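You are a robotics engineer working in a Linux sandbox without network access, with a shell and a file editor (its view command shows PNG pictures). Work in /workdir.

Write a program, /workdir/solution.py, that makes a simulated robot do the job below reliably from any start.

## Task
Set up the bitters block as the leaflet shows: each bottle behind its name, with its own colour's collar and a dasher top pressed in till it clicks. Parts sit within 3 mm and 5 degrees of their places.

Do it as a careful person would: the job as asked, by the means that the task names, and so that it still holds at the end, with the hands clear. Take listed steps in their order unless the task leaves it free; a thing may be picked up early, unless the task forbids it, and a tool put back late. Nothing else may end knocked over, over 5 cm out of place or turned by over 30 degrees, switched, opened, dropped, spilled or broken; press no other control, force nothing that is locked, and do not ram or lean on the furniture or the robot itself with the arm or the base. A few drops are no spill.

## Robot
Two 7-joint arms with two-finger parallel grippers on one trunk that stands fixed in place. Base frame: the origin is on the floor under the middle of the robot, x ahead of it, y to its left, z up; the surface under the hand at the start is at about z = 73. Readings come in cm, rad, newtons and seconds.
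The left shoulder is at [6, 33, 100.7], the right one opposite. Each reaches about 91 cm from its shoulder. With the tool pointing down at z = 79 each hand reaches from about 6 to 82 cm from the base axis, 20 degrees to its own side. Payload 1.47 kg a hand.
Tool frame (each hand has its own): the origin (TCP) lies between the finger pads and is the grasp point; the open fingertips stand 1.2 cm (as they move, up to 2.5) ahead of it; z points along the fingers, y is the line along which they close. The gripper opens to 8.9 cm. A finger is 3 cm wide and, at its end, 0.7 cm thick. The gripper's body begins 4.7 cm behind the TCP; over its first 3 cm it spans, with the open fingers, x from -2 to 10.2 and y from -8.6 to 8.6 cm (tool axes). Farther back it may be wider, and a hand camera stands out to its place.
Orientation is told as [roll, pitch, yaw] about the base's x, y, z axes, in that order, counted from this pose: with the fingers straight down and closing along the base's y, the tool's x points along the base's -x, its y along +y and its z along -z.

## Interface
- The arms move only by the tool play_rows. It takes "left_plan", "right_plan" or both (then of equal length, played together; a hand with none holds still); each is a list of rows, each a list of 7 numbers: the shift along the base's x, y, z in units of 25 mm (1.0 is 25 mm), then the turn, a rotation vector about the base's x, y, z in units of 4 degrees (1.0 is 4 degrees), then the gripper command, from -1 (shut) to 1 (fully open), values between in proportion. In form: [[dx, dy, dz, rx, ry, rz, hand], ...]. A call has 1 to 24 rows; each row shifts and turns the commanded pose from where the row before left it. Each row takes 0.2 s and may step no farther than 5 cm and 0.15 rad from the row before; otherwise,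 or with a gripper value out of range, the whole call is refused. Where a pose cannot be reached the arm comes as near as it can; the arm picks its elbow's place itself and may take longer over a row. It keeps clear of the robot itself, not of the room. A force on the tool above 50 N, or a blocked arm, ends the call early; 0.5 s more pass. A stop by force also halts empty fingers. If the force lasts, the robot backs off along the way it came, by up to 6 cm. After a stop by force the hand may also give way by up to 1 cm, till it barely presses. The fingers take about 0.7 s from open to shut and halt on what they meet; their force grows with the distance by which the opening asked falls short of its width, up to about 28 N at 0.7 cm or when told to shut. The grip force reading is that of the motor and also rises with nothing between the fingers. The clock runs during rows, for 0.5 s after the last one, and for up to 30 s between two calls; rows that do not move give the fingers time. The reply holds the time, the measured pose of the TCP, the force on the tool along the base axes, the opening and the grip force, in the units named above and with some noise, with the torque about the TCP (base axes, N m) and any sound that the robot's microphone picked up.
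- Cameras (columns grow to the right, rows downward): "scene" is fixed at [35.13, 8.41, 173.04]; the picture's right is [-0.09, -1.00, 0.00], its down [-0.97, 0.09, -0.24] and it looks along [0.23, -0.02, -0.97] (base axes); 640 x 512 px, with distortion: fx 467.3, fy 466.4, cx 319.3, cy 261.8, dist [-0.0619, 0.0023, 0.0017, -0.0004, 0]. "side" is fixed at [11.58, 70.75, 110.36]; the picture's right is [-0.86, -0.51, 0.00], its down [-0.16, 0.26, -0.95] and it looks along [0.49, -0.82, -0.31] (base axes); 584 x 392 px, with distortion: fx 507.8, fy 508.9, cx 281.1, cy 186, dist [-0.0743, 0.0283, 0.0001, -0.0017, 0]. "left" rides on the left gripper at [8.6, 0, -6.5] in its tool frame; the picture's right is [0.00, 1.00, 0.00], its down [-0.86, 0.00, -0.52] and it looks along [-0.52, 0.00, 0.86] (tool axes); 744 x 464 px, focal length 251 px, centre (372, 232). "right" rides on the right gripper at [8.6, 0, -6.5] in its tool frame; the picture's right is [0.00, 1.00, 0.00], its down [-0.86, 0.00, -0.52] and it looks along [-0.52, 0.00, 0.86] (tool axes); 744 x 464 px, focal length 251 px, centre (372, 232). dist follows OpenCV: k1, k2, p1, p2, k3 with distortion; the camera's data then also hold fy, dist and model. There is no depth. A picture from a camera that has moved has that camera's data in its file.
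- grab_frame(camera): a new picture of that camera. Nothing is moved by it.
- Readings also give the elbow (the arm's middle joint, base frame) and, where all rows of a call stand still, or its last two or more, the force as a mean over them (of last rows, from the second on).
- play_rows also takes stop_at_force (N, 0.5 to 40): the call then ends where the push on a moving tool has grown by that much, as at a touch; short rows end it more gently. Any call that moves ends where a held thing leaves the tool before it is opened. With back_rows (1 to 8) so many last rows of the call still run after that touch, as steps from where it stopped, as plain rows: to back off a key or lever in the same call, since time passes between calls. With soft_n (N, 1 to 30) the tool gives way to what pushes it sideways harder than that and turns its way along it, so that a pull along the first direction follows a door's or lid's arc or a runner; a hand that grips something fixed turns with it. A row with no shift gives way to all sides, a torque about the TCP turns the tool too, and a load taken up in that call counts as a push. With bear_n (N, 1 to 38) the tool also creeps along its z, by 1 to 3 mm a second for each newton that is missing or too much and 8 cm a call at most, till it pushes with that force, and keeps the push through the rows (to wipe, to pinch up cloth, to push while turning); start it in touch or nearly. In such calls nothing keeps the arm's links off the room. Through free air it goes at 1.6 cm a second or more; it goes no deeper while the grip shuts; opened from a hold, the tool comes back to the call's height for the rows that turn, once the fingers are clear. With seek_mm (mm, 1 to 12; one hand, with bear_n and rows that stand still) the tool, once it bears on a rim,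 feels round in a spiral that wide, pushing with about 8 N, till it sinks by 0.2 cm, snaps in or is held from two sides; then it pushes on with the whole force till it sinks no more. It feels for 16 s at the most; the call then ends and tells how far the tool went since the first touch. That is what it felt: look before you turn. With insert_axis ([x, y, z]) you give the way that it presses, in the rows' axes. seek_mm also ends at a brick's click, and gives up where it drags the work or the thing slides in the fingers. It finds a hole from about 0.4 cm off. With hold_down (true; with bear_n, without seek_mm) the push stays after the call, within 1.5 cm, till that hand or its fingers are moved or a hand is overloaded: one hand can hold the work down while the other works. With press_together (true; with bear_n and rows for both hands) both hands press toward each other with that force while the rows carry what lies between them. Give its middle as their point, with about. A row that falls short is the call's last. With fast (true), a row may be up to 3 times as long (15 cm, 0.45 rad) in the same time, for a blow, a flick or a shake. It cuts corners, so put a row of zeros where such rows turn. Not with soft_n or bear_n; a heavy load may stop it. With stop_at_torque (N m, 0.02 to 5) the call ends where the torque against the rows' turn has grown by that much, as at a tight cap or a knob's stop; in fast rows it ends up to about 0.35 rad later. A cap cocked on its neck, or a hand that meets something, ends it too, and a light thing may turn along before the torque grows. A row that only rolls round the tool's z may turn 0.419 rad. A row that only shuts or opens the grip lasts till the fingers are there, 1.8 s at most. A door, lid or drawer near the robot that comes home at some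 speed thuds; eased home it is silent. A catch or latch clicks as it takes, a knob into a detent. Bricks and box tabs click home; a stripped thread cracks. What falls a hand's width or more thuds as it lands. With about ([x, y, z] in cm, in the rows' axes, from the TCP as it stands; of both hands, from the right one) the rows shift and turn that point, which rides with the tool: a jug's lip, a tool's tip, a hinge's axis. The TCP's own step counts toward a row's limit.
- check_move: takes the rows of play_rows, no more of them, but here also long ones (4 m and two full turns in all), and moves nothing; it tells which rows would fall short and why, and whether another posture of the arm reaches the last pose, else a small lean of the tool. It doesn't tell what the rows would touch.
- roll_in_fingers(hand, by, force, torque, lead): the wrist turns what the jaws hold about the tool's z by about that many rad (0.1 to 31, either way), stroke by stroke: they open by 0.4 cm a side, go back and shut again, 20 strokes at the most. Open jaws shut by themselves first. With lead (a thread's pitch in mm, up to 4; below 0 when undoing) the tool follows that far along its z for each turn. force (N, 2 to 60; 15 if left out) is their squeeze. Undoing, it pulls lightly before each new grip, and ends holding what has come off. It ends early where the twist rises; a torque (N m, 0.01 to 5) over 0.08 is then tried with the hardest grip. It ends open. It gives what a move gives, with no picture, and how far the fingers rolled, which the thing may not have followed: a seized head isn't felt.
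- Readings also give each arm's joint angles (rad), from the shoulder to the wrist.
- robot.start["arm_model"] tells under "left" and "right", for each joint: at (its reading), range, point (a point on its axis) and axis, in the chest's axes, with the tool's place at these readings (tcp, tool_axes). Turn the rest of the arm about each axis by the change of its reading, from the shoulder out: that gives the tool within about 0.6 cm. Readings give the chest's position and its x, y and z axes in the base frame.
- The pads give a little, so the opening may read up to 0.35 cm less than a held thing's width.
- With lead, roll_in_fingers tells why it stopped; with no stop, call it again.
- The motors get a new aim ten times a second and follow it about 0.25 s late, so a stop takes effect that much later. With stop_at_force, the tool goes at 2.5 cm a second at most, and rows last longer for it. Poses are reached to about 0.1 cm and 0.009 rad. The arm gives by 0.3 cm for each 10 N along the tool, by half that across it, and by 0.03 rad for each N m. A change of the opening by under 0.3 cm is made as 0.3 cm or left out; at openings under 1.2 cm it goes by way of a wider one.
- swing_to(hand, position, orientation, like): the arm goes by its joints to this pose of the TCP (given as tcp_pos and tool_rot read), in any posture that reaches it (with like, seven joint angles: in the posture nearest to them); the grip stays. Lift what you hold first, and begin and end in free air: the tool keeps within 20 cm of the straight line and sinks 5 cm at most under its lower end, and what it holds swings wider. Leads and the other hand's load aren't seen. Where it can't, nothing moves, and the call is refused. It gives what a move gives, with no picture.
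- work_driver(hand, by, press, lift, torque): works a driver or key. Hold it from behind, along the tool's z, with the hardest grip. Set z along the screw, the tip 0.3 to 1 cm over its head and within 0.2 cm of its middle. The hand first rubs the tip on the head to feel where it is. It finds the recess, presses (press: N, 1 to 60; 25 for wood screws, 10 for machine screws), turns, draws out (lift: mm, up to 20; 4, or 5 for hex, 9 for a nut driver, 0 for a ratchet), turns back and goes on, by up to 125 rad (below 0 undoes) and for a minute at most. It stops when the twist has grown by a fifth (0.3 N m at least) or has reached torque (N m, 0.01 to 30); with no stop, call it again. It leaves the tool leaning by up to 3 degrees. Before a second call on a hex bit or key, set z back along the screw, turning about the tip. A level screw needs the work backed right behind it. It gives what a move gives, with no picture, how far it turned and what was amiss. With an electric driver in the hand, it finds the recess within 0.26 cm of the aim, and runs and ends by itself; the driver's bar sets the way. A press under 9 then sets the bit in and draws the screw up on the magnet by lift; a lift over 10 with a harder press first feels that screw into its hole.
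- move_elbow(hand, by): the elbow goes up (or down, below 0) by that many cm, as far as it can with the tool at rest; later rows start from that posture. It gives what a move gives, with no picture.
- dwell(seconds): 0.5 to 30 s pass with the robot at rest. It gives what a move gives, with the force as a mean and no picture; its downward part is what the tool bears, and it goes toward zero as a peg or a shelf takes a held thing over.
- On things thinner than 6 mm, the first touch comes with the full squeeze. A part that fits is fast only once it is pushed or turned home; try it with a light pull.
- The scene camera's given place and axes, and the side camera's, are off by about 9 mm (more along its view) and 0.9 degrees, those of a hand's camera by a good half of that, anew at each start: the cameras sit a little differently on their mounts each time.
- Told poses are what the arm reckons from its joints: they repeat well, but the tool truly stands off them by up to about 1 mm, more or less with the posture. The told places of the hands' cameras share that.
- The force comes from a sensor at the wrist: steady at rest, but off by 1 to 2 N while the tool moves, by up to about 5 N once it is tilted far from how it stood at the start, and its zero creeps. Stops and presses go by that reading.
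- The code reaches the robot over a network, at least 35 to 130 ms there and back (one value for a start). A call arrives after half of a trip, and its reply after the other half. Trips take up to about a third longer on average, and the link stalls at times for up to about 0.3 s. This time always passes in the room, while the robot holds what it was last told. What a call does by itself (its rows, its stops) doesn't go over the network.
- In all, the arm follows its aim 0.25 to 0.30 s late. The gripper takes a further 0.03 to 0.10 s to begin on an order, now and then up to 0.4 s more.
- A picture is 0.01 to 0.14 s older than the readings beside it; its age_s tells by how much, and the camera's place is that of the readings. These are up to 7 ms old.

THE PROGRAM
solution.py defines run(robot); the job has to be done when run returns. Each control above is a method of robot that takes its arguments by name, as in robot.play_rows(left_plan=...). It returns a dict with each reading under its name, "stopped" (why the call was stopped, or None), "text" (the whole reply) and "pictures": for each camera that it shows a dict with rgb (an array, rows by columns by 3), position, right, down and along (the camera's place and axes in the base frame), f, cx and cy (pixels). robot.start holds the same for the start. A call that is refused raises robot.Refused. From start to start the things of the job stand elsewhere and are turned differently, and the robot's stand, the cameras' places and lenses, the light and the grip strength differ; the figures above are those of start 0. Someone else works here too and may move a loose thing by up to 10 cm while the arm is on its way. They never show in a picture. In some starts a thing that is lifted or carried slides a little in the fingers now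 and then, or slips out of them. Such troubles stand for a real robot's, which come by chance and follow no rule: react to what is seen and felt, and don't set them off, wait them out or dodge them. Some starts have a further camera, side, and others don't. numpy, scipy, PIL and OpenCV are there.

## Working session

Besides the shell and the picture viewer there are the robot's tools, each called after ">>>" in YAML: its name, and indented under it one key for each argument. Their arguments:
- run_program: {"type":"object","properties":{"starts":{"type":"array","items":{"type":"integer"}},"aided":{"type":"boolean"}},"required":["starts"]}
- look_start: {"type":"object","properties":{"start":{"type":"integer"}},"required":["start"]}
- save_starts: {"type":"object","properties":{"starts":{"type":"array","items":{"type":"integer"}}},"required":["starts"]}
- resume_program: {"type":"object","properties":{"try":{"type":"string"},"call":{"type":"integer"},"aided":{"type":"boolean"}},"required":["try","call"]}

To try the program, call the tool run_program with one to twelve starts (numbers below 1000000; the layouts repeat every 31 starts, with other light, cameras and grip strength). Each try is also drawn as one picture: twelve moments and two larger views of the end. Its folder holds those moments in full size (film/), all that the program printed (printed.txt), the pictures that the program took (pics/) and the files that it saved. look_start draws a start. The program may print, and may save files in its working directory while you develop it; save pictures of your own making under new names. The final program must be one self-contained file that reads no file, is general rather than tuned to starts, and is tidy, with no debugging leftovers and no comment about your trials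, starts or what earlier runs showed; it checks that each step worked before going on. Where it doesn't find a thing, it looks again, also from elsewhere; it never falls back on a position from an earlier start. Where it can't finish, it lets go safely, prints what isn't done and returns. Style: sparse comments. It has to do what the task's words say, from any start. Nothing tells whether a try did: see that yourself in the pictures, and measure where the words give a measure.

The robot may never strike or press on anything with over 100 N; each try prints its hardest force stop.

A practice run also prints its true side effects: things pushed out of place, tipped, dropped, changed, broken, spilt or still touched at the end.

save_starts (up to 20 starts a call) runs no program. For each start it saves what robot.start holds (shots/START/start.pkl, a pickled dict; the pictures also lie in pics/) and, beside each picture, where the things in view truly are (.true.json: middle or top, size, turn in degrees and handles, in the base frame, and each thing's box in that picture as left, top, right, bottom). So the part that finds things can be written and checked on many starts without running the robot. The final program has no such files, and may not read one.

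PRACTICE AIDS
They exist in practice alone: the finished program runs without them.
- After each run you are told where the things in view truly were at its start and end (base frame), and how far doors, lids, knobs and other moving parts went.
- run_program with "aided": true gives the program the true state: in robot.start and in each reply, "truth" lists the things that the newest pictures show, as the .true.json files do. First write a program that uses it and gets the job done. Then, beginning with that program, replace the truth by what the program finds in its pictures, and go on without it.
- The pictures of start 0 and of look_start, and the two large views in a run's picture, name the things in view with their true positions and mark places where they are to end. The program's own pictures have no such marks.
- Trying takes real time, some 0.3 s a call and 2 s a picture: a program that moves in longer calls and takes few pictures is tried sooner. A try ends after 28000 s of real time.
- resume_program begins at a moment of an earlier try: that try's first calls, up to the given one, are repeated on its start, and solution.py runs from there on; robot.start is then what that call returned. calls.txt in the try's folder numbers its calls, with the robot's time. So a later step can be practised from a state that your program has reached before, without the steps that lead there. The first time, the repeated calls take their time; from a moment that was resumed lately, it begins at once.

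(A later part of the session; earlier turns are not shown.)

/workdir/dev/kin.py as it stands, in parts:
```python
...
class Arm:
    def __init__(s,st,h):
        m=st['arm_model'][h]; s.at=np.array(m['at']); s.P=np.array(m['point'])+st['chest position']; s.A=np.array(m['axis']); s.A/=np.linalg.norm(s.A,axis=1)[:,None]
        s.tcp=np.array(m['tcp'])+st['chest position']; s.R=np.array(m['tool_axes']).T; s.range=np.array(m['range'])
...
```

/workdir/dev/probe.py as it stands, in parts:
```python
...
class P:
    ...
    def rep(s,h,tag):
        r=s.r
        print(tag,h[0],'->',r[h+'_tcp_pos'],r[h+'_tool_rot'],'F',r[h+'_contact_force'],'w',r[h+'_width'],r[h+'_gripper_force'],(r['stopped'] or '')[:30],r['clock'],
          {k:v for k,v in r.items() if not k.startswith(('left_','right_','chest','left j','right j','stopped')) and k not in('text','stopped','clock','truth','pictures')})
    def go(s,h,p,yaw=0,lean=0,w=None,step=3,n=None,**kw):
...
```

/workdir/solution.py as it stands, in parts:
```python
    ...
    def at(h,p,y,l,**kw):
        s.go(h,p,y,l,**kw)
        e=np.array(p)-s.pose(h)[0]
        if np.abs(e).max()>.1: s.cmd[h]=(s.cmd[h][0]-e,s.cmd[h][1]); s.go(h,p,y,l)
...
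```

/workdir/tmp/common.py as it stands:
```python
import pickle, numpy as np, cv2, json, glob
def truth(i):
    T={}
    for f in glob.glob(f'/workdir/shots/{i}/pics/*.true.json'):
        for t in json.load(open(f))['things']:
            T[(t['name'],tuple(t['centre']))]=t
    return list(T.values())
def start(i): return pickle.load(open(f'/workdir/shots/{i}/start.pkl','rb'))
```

View /workdir/tmp/m0.png

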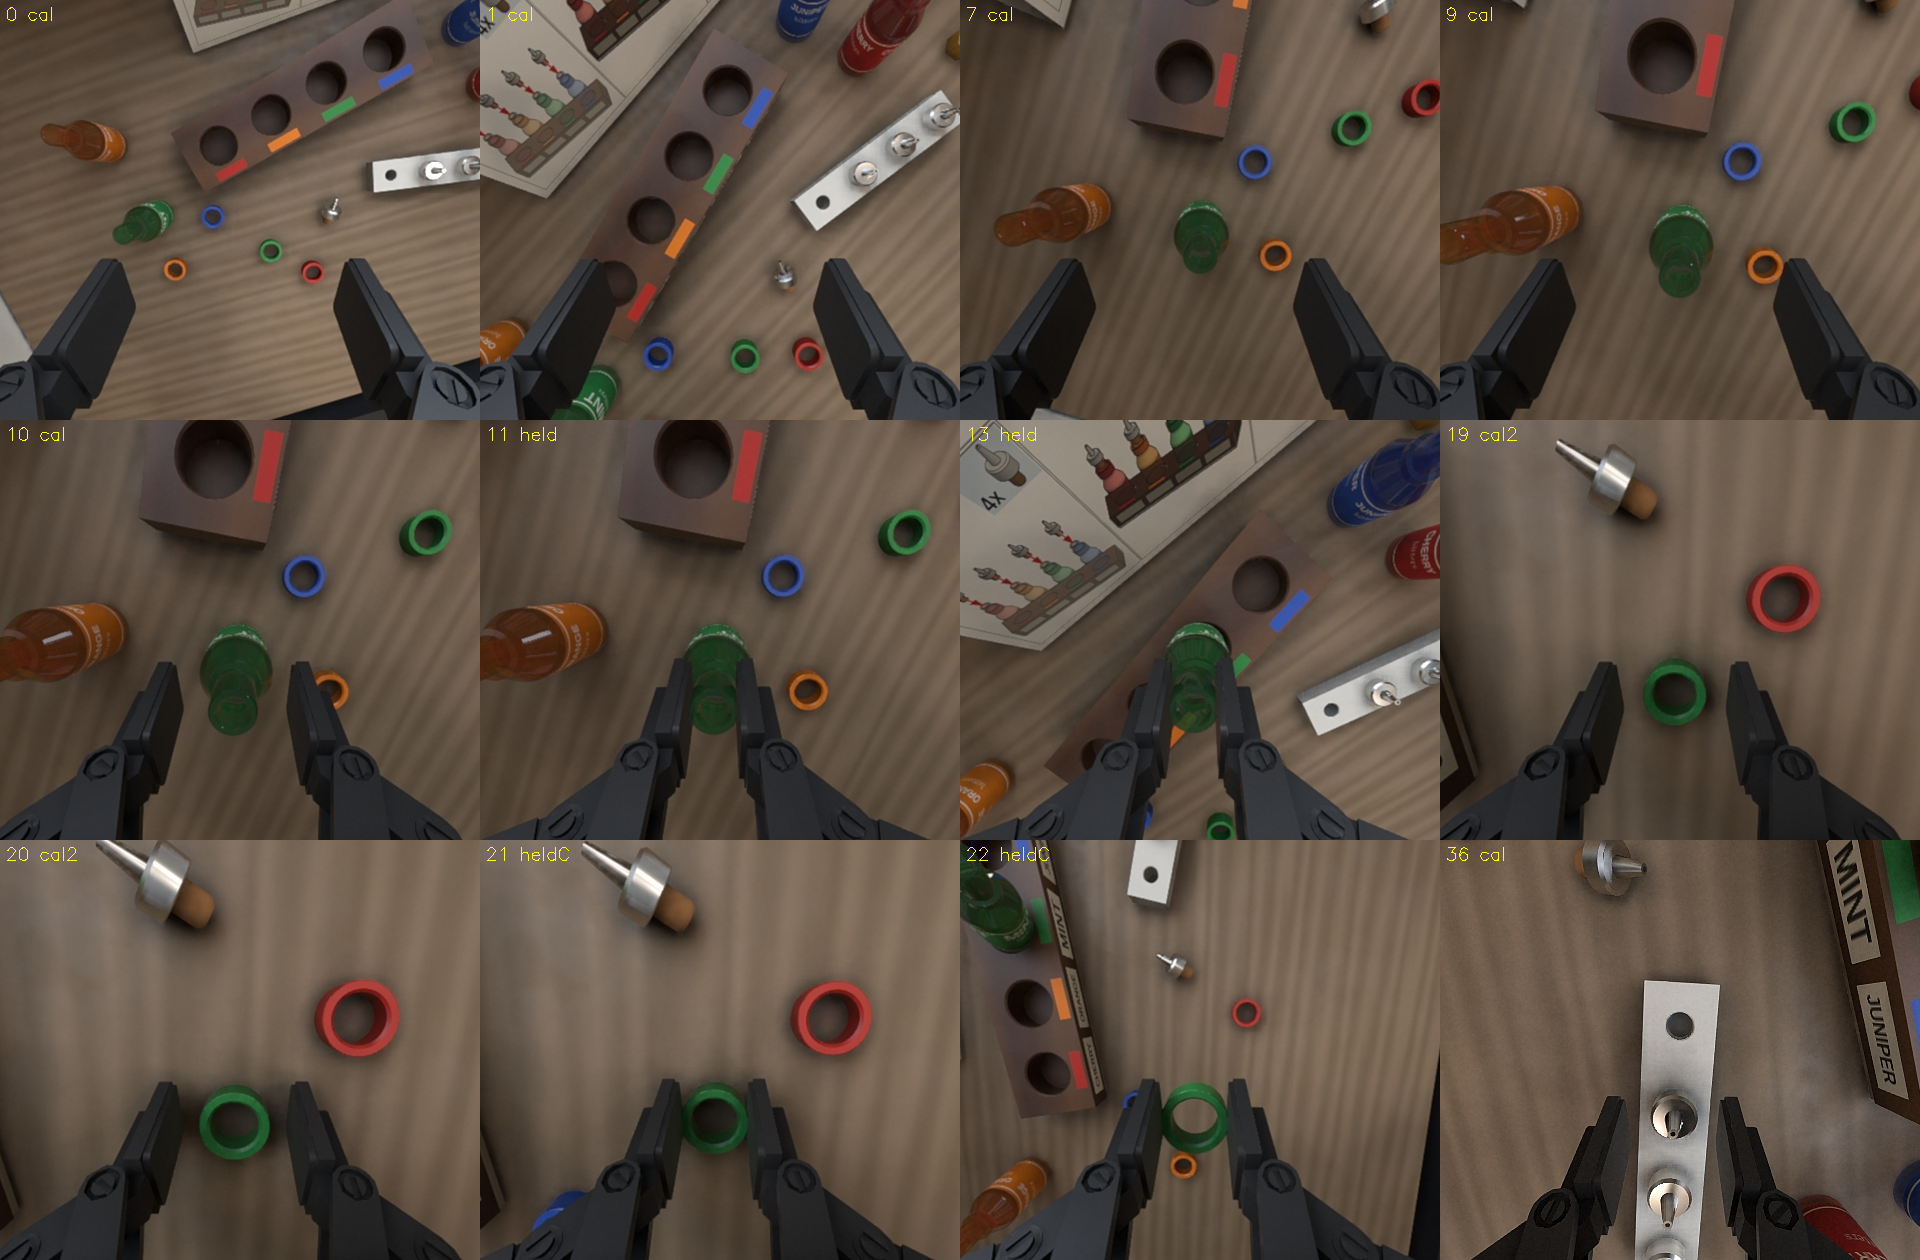

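```bash
cd /workdir/tmp; cat > a.py <<'E'
from common import *
import collections
np.set_printoptions(precision=2,suppress=True,linewidth=200)
def proj(p,X):
    d=np.atleast_2d(X)-p['position']; z=d@p['along']
    return np.c_[p['cx']+p['f']*(d@p['right'])/z,p['cy']+p['f']*(d@p['down'])/z]
D=collections.defaultdict(list); tabs=[]
pts=[]
for i in range(40):
    s=start(i); T=truth(i)
    for h in ('left','right'):
        p=s['pictures'][h]; im=p['rgb'].astype(np.float32)
        g=np.array([[x,y,73] for x in range(34,60,2) for y in range(-20,25,2)],float); u=proj(p,g).astype(int); u=u[(u[:,0]>0)&(u[:,0]<744)&(u[:,1]>0)&(u[:,1]<464)]
        c=im[u[:,1],u[:,0]]; ch=np.median(c/c.sum(1,keepdims=True),0); tabs.append(np.r_[ch,np.median(c.mean(1))])
        w=cv2.GaussianBlur(im*(np.array([.41,.328,.262])/ch).astype(np.float32),(0,0),.8)
        px=w[::3,::3].reshape(-1,3); pts.append(px[px.sum(1)>60])
print(np.percentile(tabs,[0,10,50,90,100],axis=0))
px=np.vstack(pts); ch=px/px.sum(1,keepdims=True)
H=np.histogram2d(ch[:,1],ch[:,0],bins=400,range=[[0,1],[0,1]])[0]
S=np.stack([np.histogram2d(ch[:,1],ch[:,0],bins=400,range=[[0,1],[0,1]],weights=px[:,k])[0] for k in (2,1,0)],2)/(H[...,None]+1e-9)
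S=S/(S.max(2,keepdims=True)+1e-9)*np.clip(np.log(H+1)/6,0,1)[...,None]*255
S=cv2.resize(S[:320].astype(np.uint8),None,fx=2.5,fy=2.5,interpolation=0)
for k in range(1,10):
    cv2.line(S,(k*100,0),(k*100,800),(70,70,70)); cv2.line(S,(0,k*100),(1000,k*100),(70,70,70)); cv2.putText(S,f'r.{k}',(k*100,12),0,.4,(255,255,255)); cv2.putText(S,f'g.{k}',(0,k*100),0,.4,(255,255,255))
cv2.imwrite('m0.png',S)
E
python3 a.py
```

```text
[[  0.36   0.32   0.25  71.33]
 [  0.38   0.33   0.26  80.47]
 [  0.4    0.33   0.27  93.83]
 [  0.41   0.33   0.29 114.03]
 [  0.43   0.34   0.3  127.67]]
```

View /workdir/tmp/m0.png

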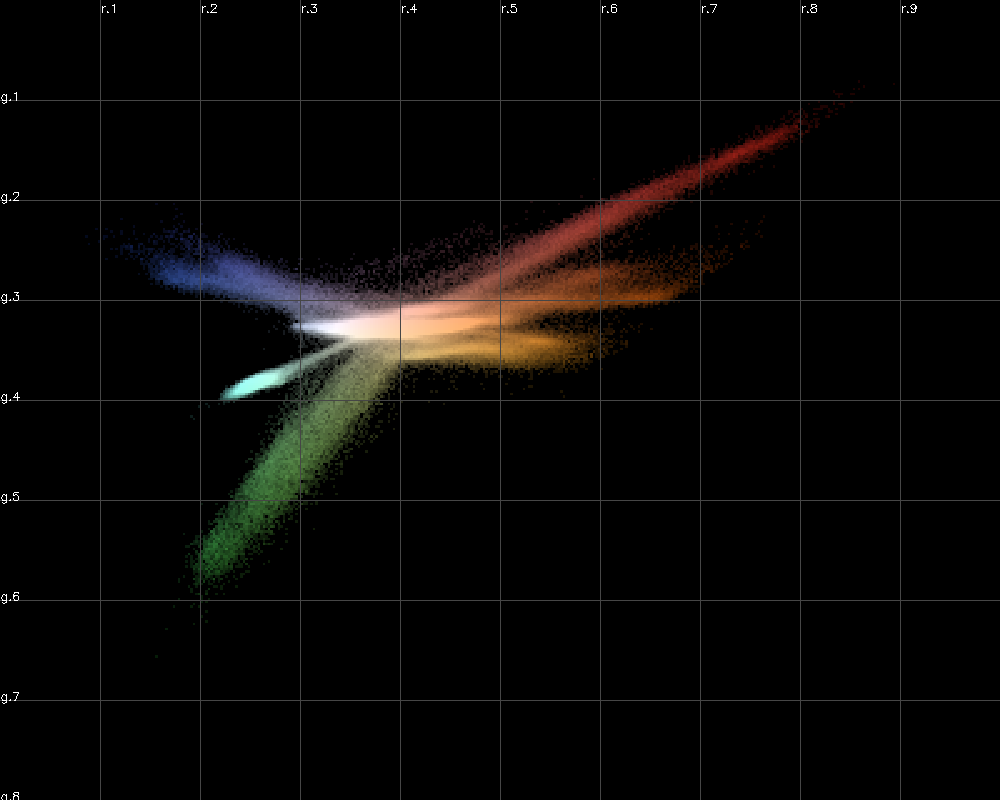

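```bash
cd /workdir; cat > dev/vis0.py <<'E'
import numpy as np, cv2
from scipy.spatial.transform import Rotation
from scipy.spatial import cKDTree
from scipy.ndimage import gaussian_filter1d

WOOD = np.array([.41, .328, .262], np.float32)
HUES = {'red': (-29, .04, .012, 3.2, .12), 'orange': (-12, .05, .018, 3.5, .09), 'green': (131, .04, .025, 2., .1), 'blue': (199, .11, .03, 2.5, .07), 'cork': (-8, .035, .02, 2., .05)}
CAM_AT = np.array([8.6, 0, -6.5])
CAM_AXES = Rotation.from_euler('y', -31.15, degrees=True).as_matrix() @ np.array([[0, -1, 0], [1, 0, 0], [0, 0, 1.]])
def rot(v): return Rotation.from_rotvec(v).as_matrix()

def strength(rgb, what):
    total = rgb.sum(-1)
    if what == 'light': return total / 250
    if what == 'dark': return -total / 120
    if what == 'steel': return (rgb[..., 2] - .66 * rgb[..., 0]) / 18
    r, g = (rgb[..., 0] - WOOD[0] * total) / (total + 15), (rgb[..., 1] - WOOD[1] * total) / (total + 15)
    angle, start, slack, fall, full = HUES[what]
    c, s = np.cos(np.radians(angle)), np.sin(np.radians(angle))
    return np.maximum(r * c + g * s - start - fall * np.maximum(np.abs(g * c - r * s) - slack, 0), -start) / full

def circle(r, h, at=(0, 0), n=40):
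    a = np.arange(n) * 2 * np.pi / n
    return np.c_[at[0] + r * np.cos(a), at[1] + r * np.sin(a), np.full(n, h)]
def rect(x0, x1, y0, y1, h):
    c = np.array([[x0, y0, h], [x1, y0, h], [x1, y1, h], [x0, y1, h], [x0, y0, h]], float)
    return np.vstack([np.linspace(a, b, 10, endpoint=False) for a, b in zip(c, c[1:])])
def lathe(profile): return np.array([circle(r, h) for r, h in profile])

class Part:
    def __init__(self, rings, look, bore=None, above=-99):
        self.rings, self.look, self.bore, self.above = np.array(rings), look, bore, above
class Thing:
    def __init__(self, parts, pos, R=None, sigma=(3,3,0,0,0,0)):
        self.parts, self.pos, self.R, self.sigma = parts, np.array(pos, float), np.eye(3) if R is None else R, np.array(sigma,float)
    def world(self, X): return X @ self.R.T + self.pos

def finger_tip(w): return np.sqrt(30.25 - (w / 2 - .9) ** 2) - 3.0

class View:
    def __init__(self, pic, gain, mount, width):
        self.img = pic['rgb'].astype(np.float32) * gain
        self.C0, self.R0 = np.array(pic['position'], float), np.c_[pic['right'], pic['down'], pic['along']]
        self.f, self.c, self.mount, self.width = pic['f'], np.array([pic['cx'], pic['cy']]), mount, width
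        self.shift = np.zeros(3)
        self.toolR = self.R0 @ CAM_AXES.T
        self.tool = self.C0 - self.toolR @ CAM_AT
        self.update()
        self.depth = np.full(self.img.shape[:2], 1e3, np.float32)
        tip = finger_tip(width)
        for s in (1, -1):
            y = width / 2
            for rings in ([rect(-1.7, 1.7, s * (y - .1), s * (y + .9), tip + .1), rect(-1.8, 1.8, s * (y - .1), s * (y + 1.9), tip - 3.5)], [rect(-2, 2, s * (y - .1), s * (y + 3.8), tip - 4.), rect(-2, 2, s * 1, s * 9, -6)]):
                P = np.vstack(rings) @ self.toolR.T + self.tool
                cv2.fillConvexPoly(self.depth, cv2.convexHull(np.int32(self.project(P)[0])), 0)
        self.depth = cv2.erode(self.depth, np.ones((5, 5)))
    def update(self):
        self.C, self.R = self.C0 + self.R0 @ self.mount[:3] + self.shift, self.R0 @ rot(self.mount[3:])
    def project(self, X):
        P = (X - self.C) @ self.R
        return P[..., :2] / np.maximum(P[..., 2:], .5) * self.f + self.c, P[..., 2]
    def unproject(self, uv, z):
        return np.c_[(uv - self.c) / self.f * z[:, None], z] @ self.R.T + self.C
    def sample(self, uv):
        uv = uv.astype(np.float32)
        return cv2.remap(self.img, uv[..., 0], uv[..., 1], cv2.INTER_LINEAR, borderMode=cv2.BORDER_REPLICATE)

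def outline(view, thing, part, S=4):
    uv, z = view.project(thing.world(part.rings))
    size = np.array(view.img.shape[1::-1])
    lo, hi = np.maximum(uv.min((0, 1)) - 2, -5), np.minimum(uv.max((0, 1)) + 2, size + 5)
    if z.min() < 2 or (hi - lo).min() < 4: return None
    mask = np.zeros(np.int32((hi - lo) * S)[::-1], np.uint8)
    def fill(p, v): cv2.fillConvexPoly(mask, cv2.convexHull(np.int32(np.round((p.reshape(-1, 2) - lo) * S * 16))), v, shift=4)
    for k in range(max(len(uv) - 1, 1)): fill(uv[k:k + 2], 1)
    rings = part.rings
    if part.bore is not None:
        a, b = [cv2.convexHull(np.float32(p)) for p in view.project(thing.world(part.bore))[0]]
        area, both = cv2.intersectConvexConvex(a, b)
        if area > 20: fill(both, 0)
        rings = np.vstack([rings, part.bore])
    pts, nrm = [], []
    for c in cv2.findContours(mask, cv2.RETR_LIST, cv2.CHAIN_APPROX_NONE)[0]:
        c = gaussian_filter1d(c[:, 0].astype(float), 2, axis=0, mode='wrap')
        if len(c) < 30: continue
        t = np.roll(c, -5, 0) - np.roll(c, 5, 0); L = np.linalg.norm(t, axis=1)
        k = np.arange(0, len(c), max(6, len(c) // 120)); k = k[L[k] > 9.3]
        pts.append(c[k] / S + lo); nrm.append(np.c_[-t[k, 1], t[k, 0]] / L[k, None])
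    if not pts: return None
    pts, nrm = np.vstack(pts), np.vstack(nrm)
    if len(rings) > 1:
        rings = np.vstack([np.linspace(a, b, 6) for a, b in zip(part.rings, part.rings[1:])] + ([part.bore] if part.bore is not None else []))
    local = rings.reshape(-1, 3)
    uv, z = view.project(thing.world(local))
    near = cKDTree(uv).query(pts)[1]
    ok = (pts > 4).all(1) & (pts < size - 5).all(1) & (local[near, 2] > part.above)
    pts, nrm, z = pts[ok], nrm[ok], z[near[ok]]
    ok = view.depth[np.int32(pts[:, 1]), np.int32(pts[:, 0])] > z - 1
    if ok.sum() < 3: return None
    return pts[ok], nrm[ok], view.unproject(pts[ok], z[ok])

def edges(view, pts, nrm, look, reach):
    t = np.arange(-reach - 3, reach + 3.01, .5)
    side = nrm[:, ::-1] * [1, -1]
    prof = sum(view.sample((pts + s * side)[:, None] + t[:, None] * nrm[:, None]) for s in (-.8, 0, .8)) / 3
    slope = gaussian_filter1d(prof, 1.4, axis=1, order=1, mode='nearest')
    if look == 'any':
        step = np.linalg.norm(slope, axis=2) / (prof.mean(2) + 30) * 9
    else:
        step = -gaussian_filter1d(np.minimum(strength(prof, look), 2.5), 1.8, axis=1, order=1, mode='nearest') * 6
    inner = step[:, 6:-6]
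    peak = (inner >= step[:, 5:-7]) & (inner >= step[:, 7:-5])
    k = np.argmax(inner * peak * np.exp(-.5 * (t[6:-6] / reach) ** 2), 1)
    rows = np.arange(len(pts))
    power = (inner * peak)[rows, k]
    k = k + 6
    jump = prof[rows, k + 3] - prof[rows, k - 3]
    win = k[:, None] + np.arange(-3, 4)
    w = np.maximum(np.einsum('nwc,nc->nw', slope[rows[:, None], win], jump), 0) ** 2 + 1e-6
    return (w * t[win]).sum(1) / w.sum(1), power

def fit(views, things, reaches=(6, 4, 2.5, 2), calibrate=False, log=None):
    n = 6 * len(things) + 6 + 3 * len(views)
    sigma = np.concatenate([t.sigma for t in things] + [np.repeat([.5, .012], 3) * calibrate, np.full(3 * len(views), .04 * calibrate)])
    free, total = sigma > 0, np.zeros(n)
    m = 6 * len(things)
    if calibrate: total[m:m + 6] = views[0].mount; total[m + 6:] = np.concatenate([v.shift for v in views])
    for reach in reaches:
        J, E, W = [], [], []
        if log is not None: log.clear()
        for j, v in enumerate(views):
            for i, th in enumerate(things):
                for pi, part in enumerate(th.parts):
                    o = outline(v, th, part)
                    if o is None: continue
                    pts, nrm, X = o
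                    e, power = edges(v, pts, nrm, part.look, reach)
                    P = (X - v.C) @ v.R
                    g = np.c_[nrm, -(nrm * P[:, :2]).sum(1) / P[:, 2]] * (v.f / P[:, 2:])
                    gw = g @ v.R.T
                    A = np.zeros((len(e), n))
                    A[:, 6 * i:6 * i + 6] = np.c_[gw, np.cross(X - th.pos, gw)]
                    A[:, m:m + 6] = -np.c_[g, np.cross(P, g)]
                    A[:, m + 6 + 3 * j:m + 9 + 3 * j] = -gw
                    J.append(A[:, free]); E.append(e); W.append(np.clip((power - .12) / .3, 0, 1))
                    if log is not None: log.append((j, i, pi, pts, nrm, e, W[-1], (X - th.pos) @ th.R, P[:, 2] / v.f))
        J, E, W = np.vstack(J), np.concatenate(E), np.concatenate(W)
        d = np.zeros(free.sum()); prior = sigma[free] ** -2.
        for s in (reach, reach / 2, reach / 3, max(reach / 4, .5)):
            w = W / (1 + ((E - J @ d) / s) ** 2) / 2
            d = np.linalg.solve(J.T @ (J * w[:, None]) + np.diag(prior), J.T @ (w * E) - prior * total[free])
        step = np.zeros(n); step[free] = d; total += step
        for i, th in enumerate(things):
            th.pos = th.pos + step[6 * i:6 * i + 3]; th.R = rot(step[6 * i + 3:6 * i + 6]) @ th.R
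        if calibrate:
            views[0].mount[:] = total[m:m + 6]
            for j, v in enumerate(views): v.shift = total[m + 6 + 3 * j:m + 9 + 3 * j].copy(); v.update()
    return (W * (np.abs(E - J @ d) < 1)).mean()

def draw(view, things, centre=None, half=60, Z=5, log=None):
    im = np.clip(view.img * 1.3, 0, 255).astype(np.uint8)[:, :, ::-1]
    c = view.c if centre is None else view.project(np.array(centre, float))[0]
    lo = np.round(c - half)
    M = np.array([[Z, 0, -lo[0] * Z], [0, Z, -lo[1] * Z]], float)
    out = cv2.warpAffine(im, M, (int(2 * half * Z),) * 2, flags=cv2.INTER_CUBIC)
    for th in things:
        for part in th.parts:
            o = outline(view, th, part)
            if o is None: continue
            for p in o[0]: cv2.circle(out, tuple(np.int32((p - lo) * Z)), 1, (255, 255, 0), -1)
    return out
def grid(L, cols):
    while len(L) % cols: L = L + [L[0] * 0]
    return np.vstack([np.hstack(L[i:i + cols]) for i in range(0, len(L), cols)])
E
cat > tmp/a.py <<'E'
import sys; sys.path.insert(0,'/workdir/dev')
from vis0 import *; import pickle,time
np.set_printoptions(precision=3,suppress=True,linewidth=200)
S=pickle.load(open('/workdir/runs/008_start0/shots.pkl','rb'))
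def gain(s):
    px=s['pic']['rgb'][:300].reshape(-1,3).astype(np.float32)+1; return WOOD/np.median(px/px.sum(1,keepdims=True),0)
mount=np.zeros(6); g=gain(S[0])
V=[View(S[i]['pic'],g,mount,S[i]['r']['left_width']) for i in list(range(11))+[18,19,20]]
for v,i in zip(V[:4],range(4)): print(v.tool-S[i]['r']['left_tcp_pos'],Rotation.from_matrix(v.toolR@(Rotation.from_euler('xyz',S[i]['r']['left_tool_rot']).as_matrix()@np.diag([-1,1,-1.])).T).as_rotvec())
tr={'red':(42.4,3.4),'orange':(49.7,22.3),'green':(47.6,8.2),'blue':(55.2,14.2)}
T=[Thing([Part(lathe([(1.55,0),(1.55,1.3)]),c,lathe([(1.1,0),(1.1,1.3)]))],[*p,73]) for c,p in tr.items()]
log=[]; t=time.time()
print(fit(V,T,(10,8,6,4,2.5,2,2),True,log),time.time()-t); print(mount,[t.pos for t in T]); print(np.array([v.shift for v in V]).T)
X=np.vstack([l[7] for l in log]); e=np.concatenate([l[5]*l[8] for l in log]); r=np.hypot(X[:,0],X[:,1])
for nm,k in (('out top',(r>1.3)&(X[:,2]>.9)),('out bot',(r>1.3)&(X[:,2]<.4)),('in top',(r<1.3)&(X[:,2]>.9)),('in bot',(r<1.3)&(X[:,2]<.4))): print(nm,k.sum(),np.median(e[k]))
pickle.dump(mount,open('mountL.pkl','wb'))
a=np.radians(-81); u=np.array([np.cos(a),np.sin(a),0]); w=np.array([-u[1],u[0],0])
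gx,gy=np.meshgrid(np.arange(-17,17,.025),np.arange(5.5,-5.5,-.025))
out=[]
for i in (1,3,0):
    v=V[i]; im=v.sample(v.project(np.array([65.4,-1.2,77])+gx[...,None]*u+gy[...,None]*w)[0]); im=np.clip(im*1.6,0,255).astype(np.uint8)[:,:,::-1].copy()
    for k in range(-16,17): cv2.line(im,((k+17)*40,0),((k+17)*40,440),(0,255,255) if k%5==0 else (90,90,90))
    for k in range(-5,6): cv2.line(im,(0,220-k*40),(1360,220-k*40),(0,255,255) if k%5==0 else (90,90,90))
    out.append(im)
cv2.imwrite('m0.png',np.vstack(out))
E
cd tmp; python3 a.py
```

```text
[ 0.138 -0.012  0.02 ] [-0.001 -0.    -0.001]
[ 0.09  -0.012 -0.031] [ 0.001 -0.     0.   ]
[0.109 0.035 0.025] [ 0.001 -0.    -0.001]
[ 0.066 -0.015  0.059] [ 0.    -0.001 -0.001]
0.9155604719764012 1.2313423156738281
[ 0.478  0.297  0.44  -0.009 -0.008  0.004] [array([42.445,  3.516, 73.   ]), array([49.777, 22.375, 73.   ]), array([47.66 ,  8.222, 73.   ]), array([55.241, 14.3  , 73.   ])]
[[ 0.014 -0.014 -0.012 -0.02  -0.009  0.032 -0.    -0.01  -0.053 -0.035  0.054  0.043  0.009 -0.001]
 [-0.003  0.012 -0.015 -0.02   0.015 -0.047  0.065  0.026  0.02  -0.012 -0.019 -0.011 -0.004 -0.007]
 [-0.017  0.022  0.022 -0.025 -0.037 -0.047 -0.028  0.002 -0.004  0.03  -0.002  0.001 -0.01   0.019]]
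out top 1817 0.004924584959858252
out bot 1435 -0.007705006896564545
in top 867 -0.026156419205164268
in bot 978 -0.055750565179702505
```

View /workdir/tmp/m0.png

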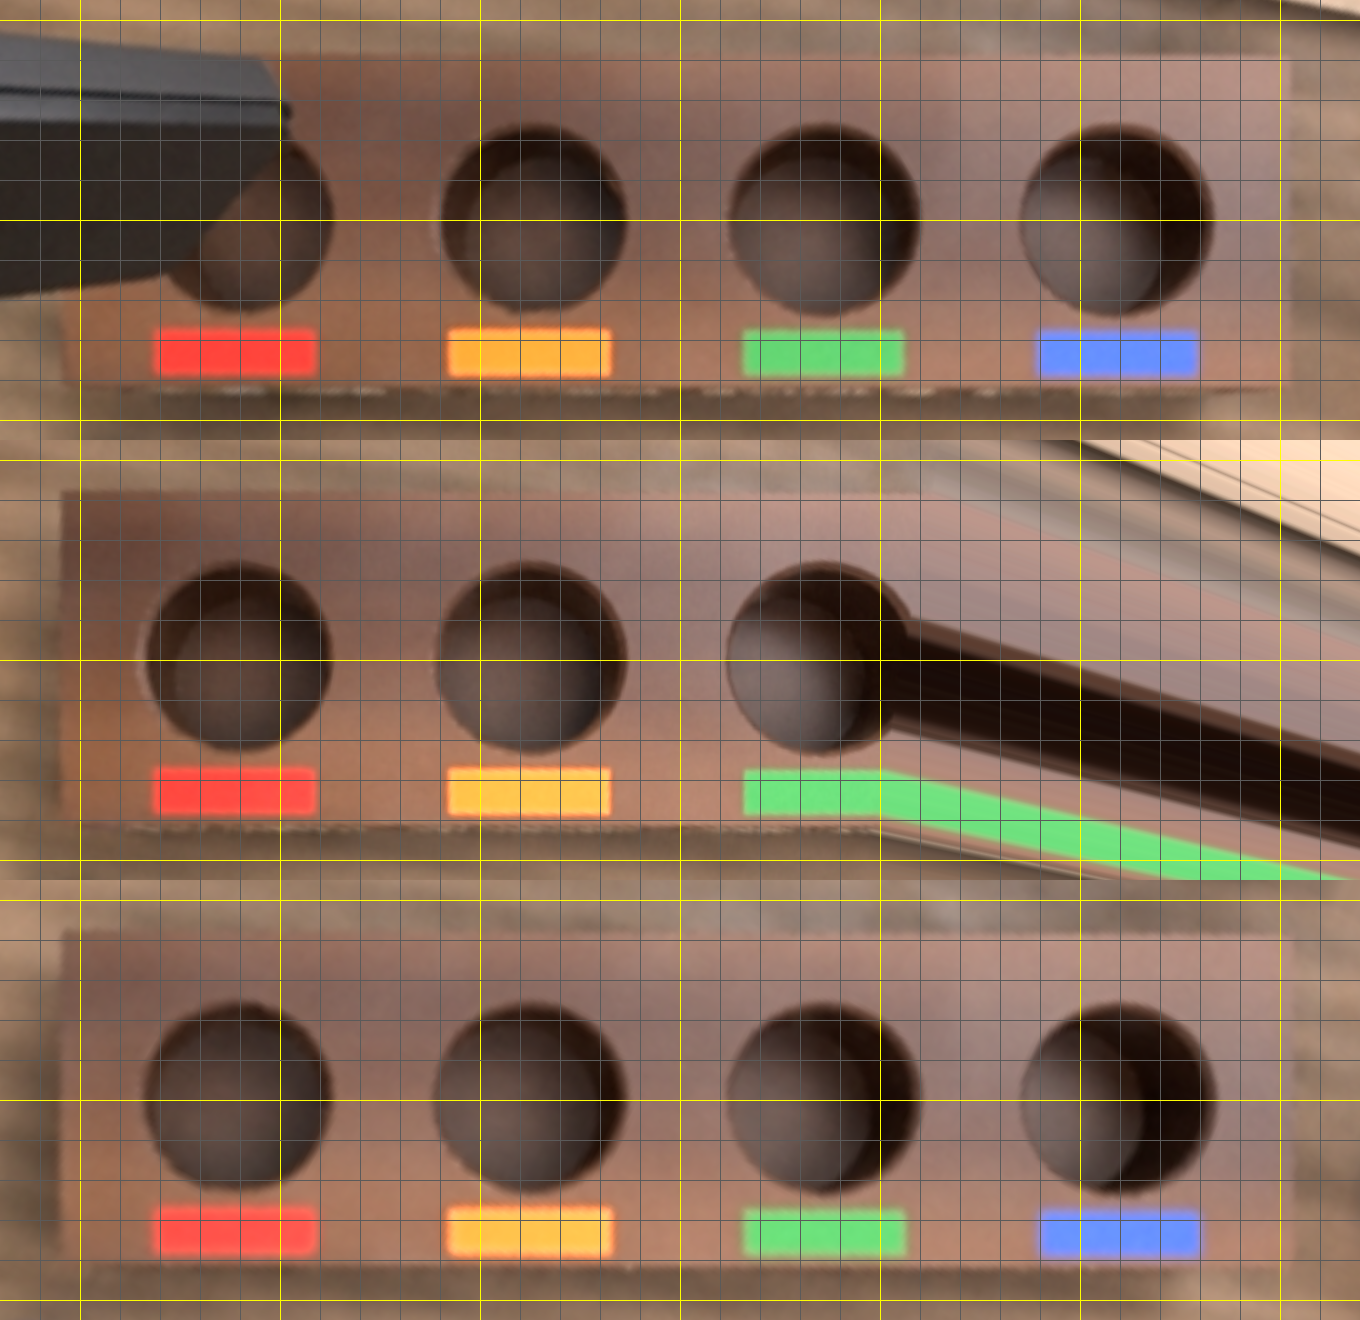

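```bash
cd /workdir; cat > tmp/a.py <<'E'
import sys; sys.path.insert(0,'/workdir/dev')
from vis0 import *; import pickle,time
np.set_printoptions(precision=3,suppress=True,linewidth=200)
S=pickle.load(open('/workdir/runs/008_start0/shots.pkl','rb'))
S7=pickle.load(open('/workdir/runs/007_start0/shots.pkl','rb'))
S4=pickle.load(open('/workdir/runs/004_start0/shots.pkl','rb'))
def gain(s):
    px=s['pic']['rgb'][:300].reshape(-1,3).astype(np.float32)+1; return WOOD/np.median(px/px.sum(1,keepdims=True),0)
mount=pickle.load(open('mountL.pkl','rb')); g=gain(S[0])
V=[View(S[i]['pic'],g,mount,S[i]['r']['left_width']) for i in list(range(11))+[18,19,20]]
V7=[View(S7[i]['pic'],g,mount,8.9) for i in (13,14)]
V4=[View(S4[i]['pictures']['left'],g,mount,8.9) for i in (3,4)]
cols=['red','orange','green','blue']
def Rz(a): return rot([0,0,np.radians(a)])
B=Thing([Part([rect(-3.9,-2.7,y-2.05,y+2.05,4)],c) for c,y in zip(cols,np.array([1.5,.5,-.5,-1.5])*7.33)]+[Part([circle(2.4,4,(0,y))],'dark') for y in np.array([1.5,.5,-.5,-1.5])*7.33],[65.4,-1.2,73],Rz(9),(1,1,1,0,0,.1))
log=[]; print(fit(V,[B],log=log),B.pos,Rotation.from_matrix(B.R).as_euler('xyz',True))
def stats(log,T,ti=0):
    for pi in range(len(T.parts)):
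        L=[l for l in log if l[2]==pi and l[1]==ti]; X=np.vstack([l[7] for l in L]); e=np.concatenate([l[5]*l[8] for l in L]); c=T.parts[pi].rings.reshape(-1,3).mean(0); d=X-c; s=np.abs(d).max(0); d=d/s
        print(pi,[round(np.median(e[k]),3) for k in (d[:,0]>.85,d[:,0]<-.85,d[:,1]>.9,d[:,1]<-.9)])
stats(log,B)
prof=[(2.1,0),(2.25,.2),(2.25,6.2),(1.35,8.4),(1.35,8.6),(1.03,8.6),(1.03,11.4)]
Bo=Thing([Part(lathe(prof),'green')],[58,21.6,73]); print(fit(V,[Bo],log=log),Bo.pos)
Or=Thing([Part(lathe(prof),'orange')],[69.4,23.9,73]); l2=[]; print(fit(V+V7+V4,[Or],log=l2),Or.pos)
for lg in (log,l2):
  X=np.vstack([l[7] for l in lg]); e=np.concatenate([l[5]*l[8] for l in lg])
  print([(h,round(np.median(e[np.abs(X[:,2]-h)<.3]),2)) for h in np.arange(0,11.6,.6).round(1).tolist()])
tp=[(.6,0),(.68,.3),(.68,1.4),(1.25,1.4),(1.25,2.4),(1.1,2.55),(.42,2.55),(.22,4.2)]
def axisR(t,y): return Rz(y)@rot([0,np.radians(t),0])
R=axisR(65,-18)
Tp=Thing([Part(lathe(tp),'any')],np.array([50.35,-1.65,74.4])-2.1*R[:,2],R,(.3,.3,.3,.2,.2,.2)); print(fit(V[-3:]+V[1:3]+V[6:7],[Tp],(10,8,6,4,3,2,2),log=log),Tp.pos+2.1*Tp.R[:,2],Tp.R[:,2])
L=[draw(V7[1],[Bo],[58,21.6,80],90,3.5),draw(V7[0],[Or],[69.4,23.9,80],90,3.5),draw(V4[0],[Bo,Or],[58,21.6,80],90,3.5),draw(V[-2],[Tp],[50.3,-1.7,74.4],63,5),draw(V[-3],[Tp],[50.3,-1.7,74.4],45,7),draw(V[6],[Tp],[50.3,-1.7,74.4],35,9)]
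cv2.imwrite('m0.png',grid(L,3))
E
cd tmp; python3 a.py | sed 's/np.float64//g'
```

```text
0.7358837903689365 [65.42  -1.116 72.904] [0.    0.    8.851]
0 [(-0.037), (-0.011), (0.028), (-0.101)]
1 [(-0.016), (0.012), (0.012), (-0.002)]
2 [(-0.046), (-0.043), (-0.104), (0.05)]
3 [(-0.041), (-0.032), (-0.182), (0.143)]
4 [(0.038), (-0.018), (-0.028), (-0.023)]
5 [(0.059), (-0.027), (0.015), (0.028)]
6 [(0.084), (-0.031), (-0.032), (0.135)]
7 [(0.029), (-0.019), (-0.074), (0.078)]
0.6421503158892443 [58.074 21.686 73.   ]
0.7005805046713387 [69.424 23.964 73.   ]
[(0.0, (-0.08)), (0.6, (nan)), (1.2, (-0.02)), (1.8, (nan)), (2.4, (0.01)), (3.0, (nan)), (3.6, (0.01)), (4.2, (nan)), (4.8, (-0.04)), (5.4, (nan)), (6.0, (-0.05)), (6.6, (-0.06)), (7.2, (-0.04)), (7.8, (-0.06)), (8.4, (-0.01)), (9.0, (-0.02)), (9.6, (-0.02)), (10.2, (-0.01)), (10.8, (0.0)), (11.4, (-0.06))]
[(0.0, (-0.03)), (0.6, (nan)), (1.2, (-0.01)), (1.8, (nan)), (2.4, (0.02)), (3.0, (nan)), (3.6, (0.02)), (4.2, (nan)), (4.8, (-0.05)), (5.4, (nan)), (6.0, (-0.01)), (6.6, (0.04)), (7.2, (0.03)), (7.8, (-0.02)), (8.4, (-0.01)), (9.0, (-0.01)), (9.6, (0.01)), (10.2, (0.0)), (10.8, (0.01)), (11.4, (-0.08))]
0.69669783 [50.407 -1.621 74.309] [ 0.811 -0.415  0.412]
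numpy/_core/fromnumeric.py:3860: RuntimeWarning: Mean of empty slice.
  return _methods._mean(a, axis=axis, dtype=dtype,
numpy/_core/_methods.py:144: RuntimeWarning: invalid value encountered in scalar divide
  ret = ret.dtype.type(ret / rcount)
```

View /workdir/tmp/m0.png

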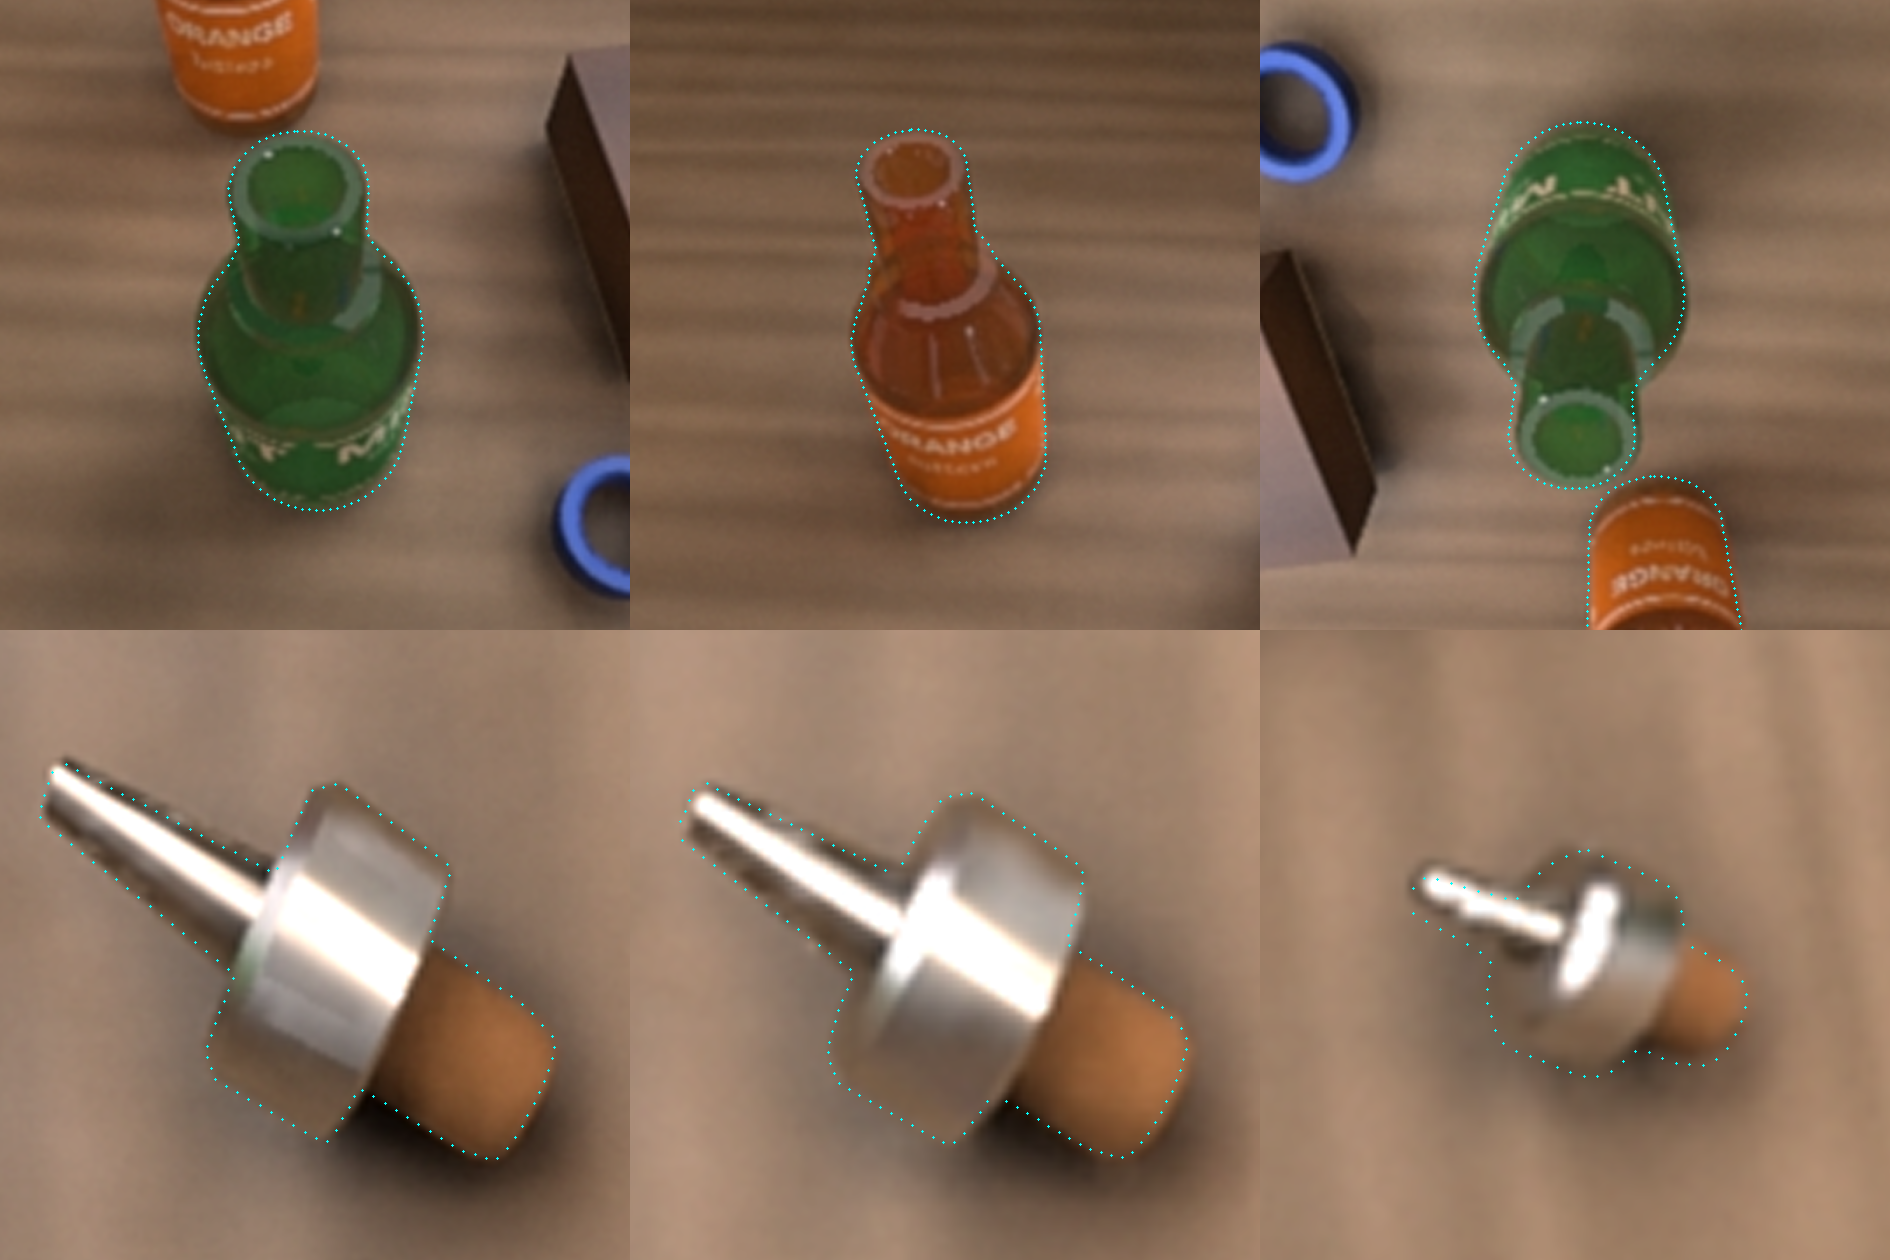

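```bash
cd /workdir; cat > tmp/a.py <<'E'
import sys; sys.path.insert(0,'/workdir/dev')
from vis0 import *; import pickle,time
np.set_printoptions(precision=3,suppress=True,linewidth=200,legacy='1.25')
S=pickle.load(open('/workdir/runs/008_start0/shots.pkl','rb'))
def gain(s):
    px=s['pic']['rgb'][:300].reshape(-1,3).astype(np.float32)+1; return WOOD/np.median(px/px.sum(1,keepdims=True),0)
def mk(i,g,m):
    s=S[i]; h=s['cam']; v=View(s['pic'],g,m,s['r'][h+'_width']); v.tool=np.array(s['r'][h+'_tcp_pos']); v.toolR=Rotation.from_euler('xyz',s['r'][h+'_tool_rot']).as_matrix()@np.diag([-1,1,-1.]); return v
mount=pickle.load(open('mountL.pkl','rb')); g=gain(S[0])
V=[mk(i,g,mount) for i in list(range(11))+[18,19,20]]
print(np.array([v.toolR.T@(v.C0-v.tool) for v in V]).T)
cols=['red','orange','green','blue']
def Rz(a): return rot([0,0,np.radians(a)])
Y=np.array([1.5,.5,-.5,-1.5])*7.4
B=Thing([Part([rect(-3.9,-2.72,y-2.0,y+2.0,4.02)],c) for c,y in zip(cols,Y)]+[Part([circle(2.4,4,(0,y))],'dark') for y in Y],[65.4,-1.2,73],Rz(9),(1,1,1,0,0,.1))
tr={'red':(42.4,3.4),'orange':(49.7,22.3),'green':(47.6,8.2),'blue':(55.2,14.2)}
T=[Thing([Part(lathe([(1.55,0),(1.55,1.3)]),c,lathe([(1.14,0),(1.14,1.3)]))],[*p,73]) for c,p in tr.items()]
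log=[]; print(fit(V[:11],[B]+T,calibrate=True,log=log),B.pos,Rotation.from_matrix(B.R).as_euler('xyz',True),mount)
def stats(log,T,ti=0):
    for pi in range(len(T.parts)):
        L=[l for l in log if l[2]==pi and l[1]==ti]; X=np.vstack([l[7] for l in L]); e=np.concatenate([l[5]*l[8] for l in L]); c=T.parts[pi].rings.reshape(-1,3).mean(0); d=X-c; s=np.abs(d).max(0); d=d/s
        print(pi,[round(np.median(e[k]),3) for k in (d[:,0]>.85,d[:,0]<-.85,d[:,1]>.9,d[:,1]<-.9)])
stats(log,B)
mR=np.zeros(6); gR=gain(S[26]); W=[mk(i,gR,mR) for i in range(26,37)]
K=Thing([Part([rect(-2,2,-9.5,9.5,2)],'light')],[50.8,-17.3,73],Rz(-13),(1,1,0,0,0,.1))
B.sigma[2]=0; B.pos[2]=73
print(fit(W,[K,B,T[0],T[2]],(12,8,6,4,3,2,2),calibrate=True,log=log),K.pos,B.pos,T[0].pos,T[2].pos,mR); stats(log,K)
tp=[(.56,0),(.68,.35),(.68,1.4),(1.25,1.4),(1.25,2.4),(1.1,2.55),(.42,2.55),(.22,4.2)]
TT=[Thing([Part(lathe(tp[3:6]),'any'),Part([circle(1.1,2.55)],'any'),Part(lathe(tp[6:]),'any')],K.world(np.array([0,y,.6]))) for y in (2.4,-2.4,-7.2)]
H=Thing([Part([circle(.75,2,(0,7.2))],'dark')],K.pos,K.R); print(fit(W,[H],log=log),H.pos-K.pos); stats(log,H)
for t in TT: p=t.pos.copy(); print(fit(W,[t],(3,2,2)),t.pos-p)
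F=lambda v:Thing([Part([rect(-1.5,1.5,s*v.width/2,s*(v.width/2+.7),finger_tip(v.width)),rect(-1.5,1.5,s*v.width/2,s*(v.width/2+.7),finger_tip(v.width)-3)],'dark') for s in (1,-1)],v.tool,v.toolR)
for v in (V[9],V[12],W[10]): v.depth[:]=1e3
L=[draw(W[10],TT+[K,F(W[10])],[51.3,-15,76],90,3.5),draw(W[8],TT+[K,H],[51.3,-15,76],90,3.5),draw(W[7],TT+[K,H],[51.3,-15,76],90,3.5),draw(V[9],[F(V[9])],V[9].tool+V[9].toolR@[0,4.5,0],90,3.5),draw(V[9],[F(V[9])],V[9].tool+V[9].toolR@[0,-4.5,0],90,3.5),draw(V[12],[F(V[12])],V[12].tool+V[12].toolR@[0,0,1],90,3.5)]
cv2.imwrite('m0.png',grid(L,3)); pickle.dump((mount,mR),open('mounts.pkl','wb'))
E
cd tmp; python3 a.py
```

```text
[[ 8.728  8.649  8.694  8.63   8.619  8.64   8.651  8.716  8.652  8.663  8.645  8.608  8.651  8.652]
 [-0.035 -0.053  0.059 -0.049 -0.022 -0.042 -0.044 -0.064 -0.086 -0.108 -0.03  -0.048 -0.058 -0.088]
 [-6.474 -6.431 -6.479 -6.552 -6.562 -6.55  -6.553 -6.529 -6.528 -6.517 -6.548 -6.519 -6.545 -6.522]]
0.9260026942905364 [65.431 -1.167 72.874] [0.    0.    8.826] [ 0.443  0.276  0.448 -0.01  -0.006  0.005]
0 [-0.033, -0.003, 0.024, 0.002]
1 [-0.003, 0.022, 0.05, 0.042]
2 [-0.045, -0.029, 0.003, 0.0]
3 [-0.039, -0.0, 0.007, -0.008]
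4 [0.053, -0.031, 0.002, 0.039]
5 [0.037, -0.003, 0.043, 0.033]
6 [0.042, -0.006, 0.053, 0.027]
7 [0.036, -0.008, 0.084, 0.001]
0.6560630043739717 [ 50.86  -17.313  73.   ] [65.361 -1.149 73.   ] [42.255  3.426 73.   ] [47.663  8.242 73.   ] [ 0.401 -0.325  0.598 -0.005 -0.003 -0.012]
0 [0.001, 0.0, -0.002, -0.0]
0.87297904 [ 0.011 -0.005  0.   ]
0 [0.005, 0.009, 0.009, 0.003]
0.6396248 [-0.008 -0.021  0.   ]
0.6649305 [-0.016 -0.026  0.   ]
0.631172 [-0.026 -0.051  0.   ]
```

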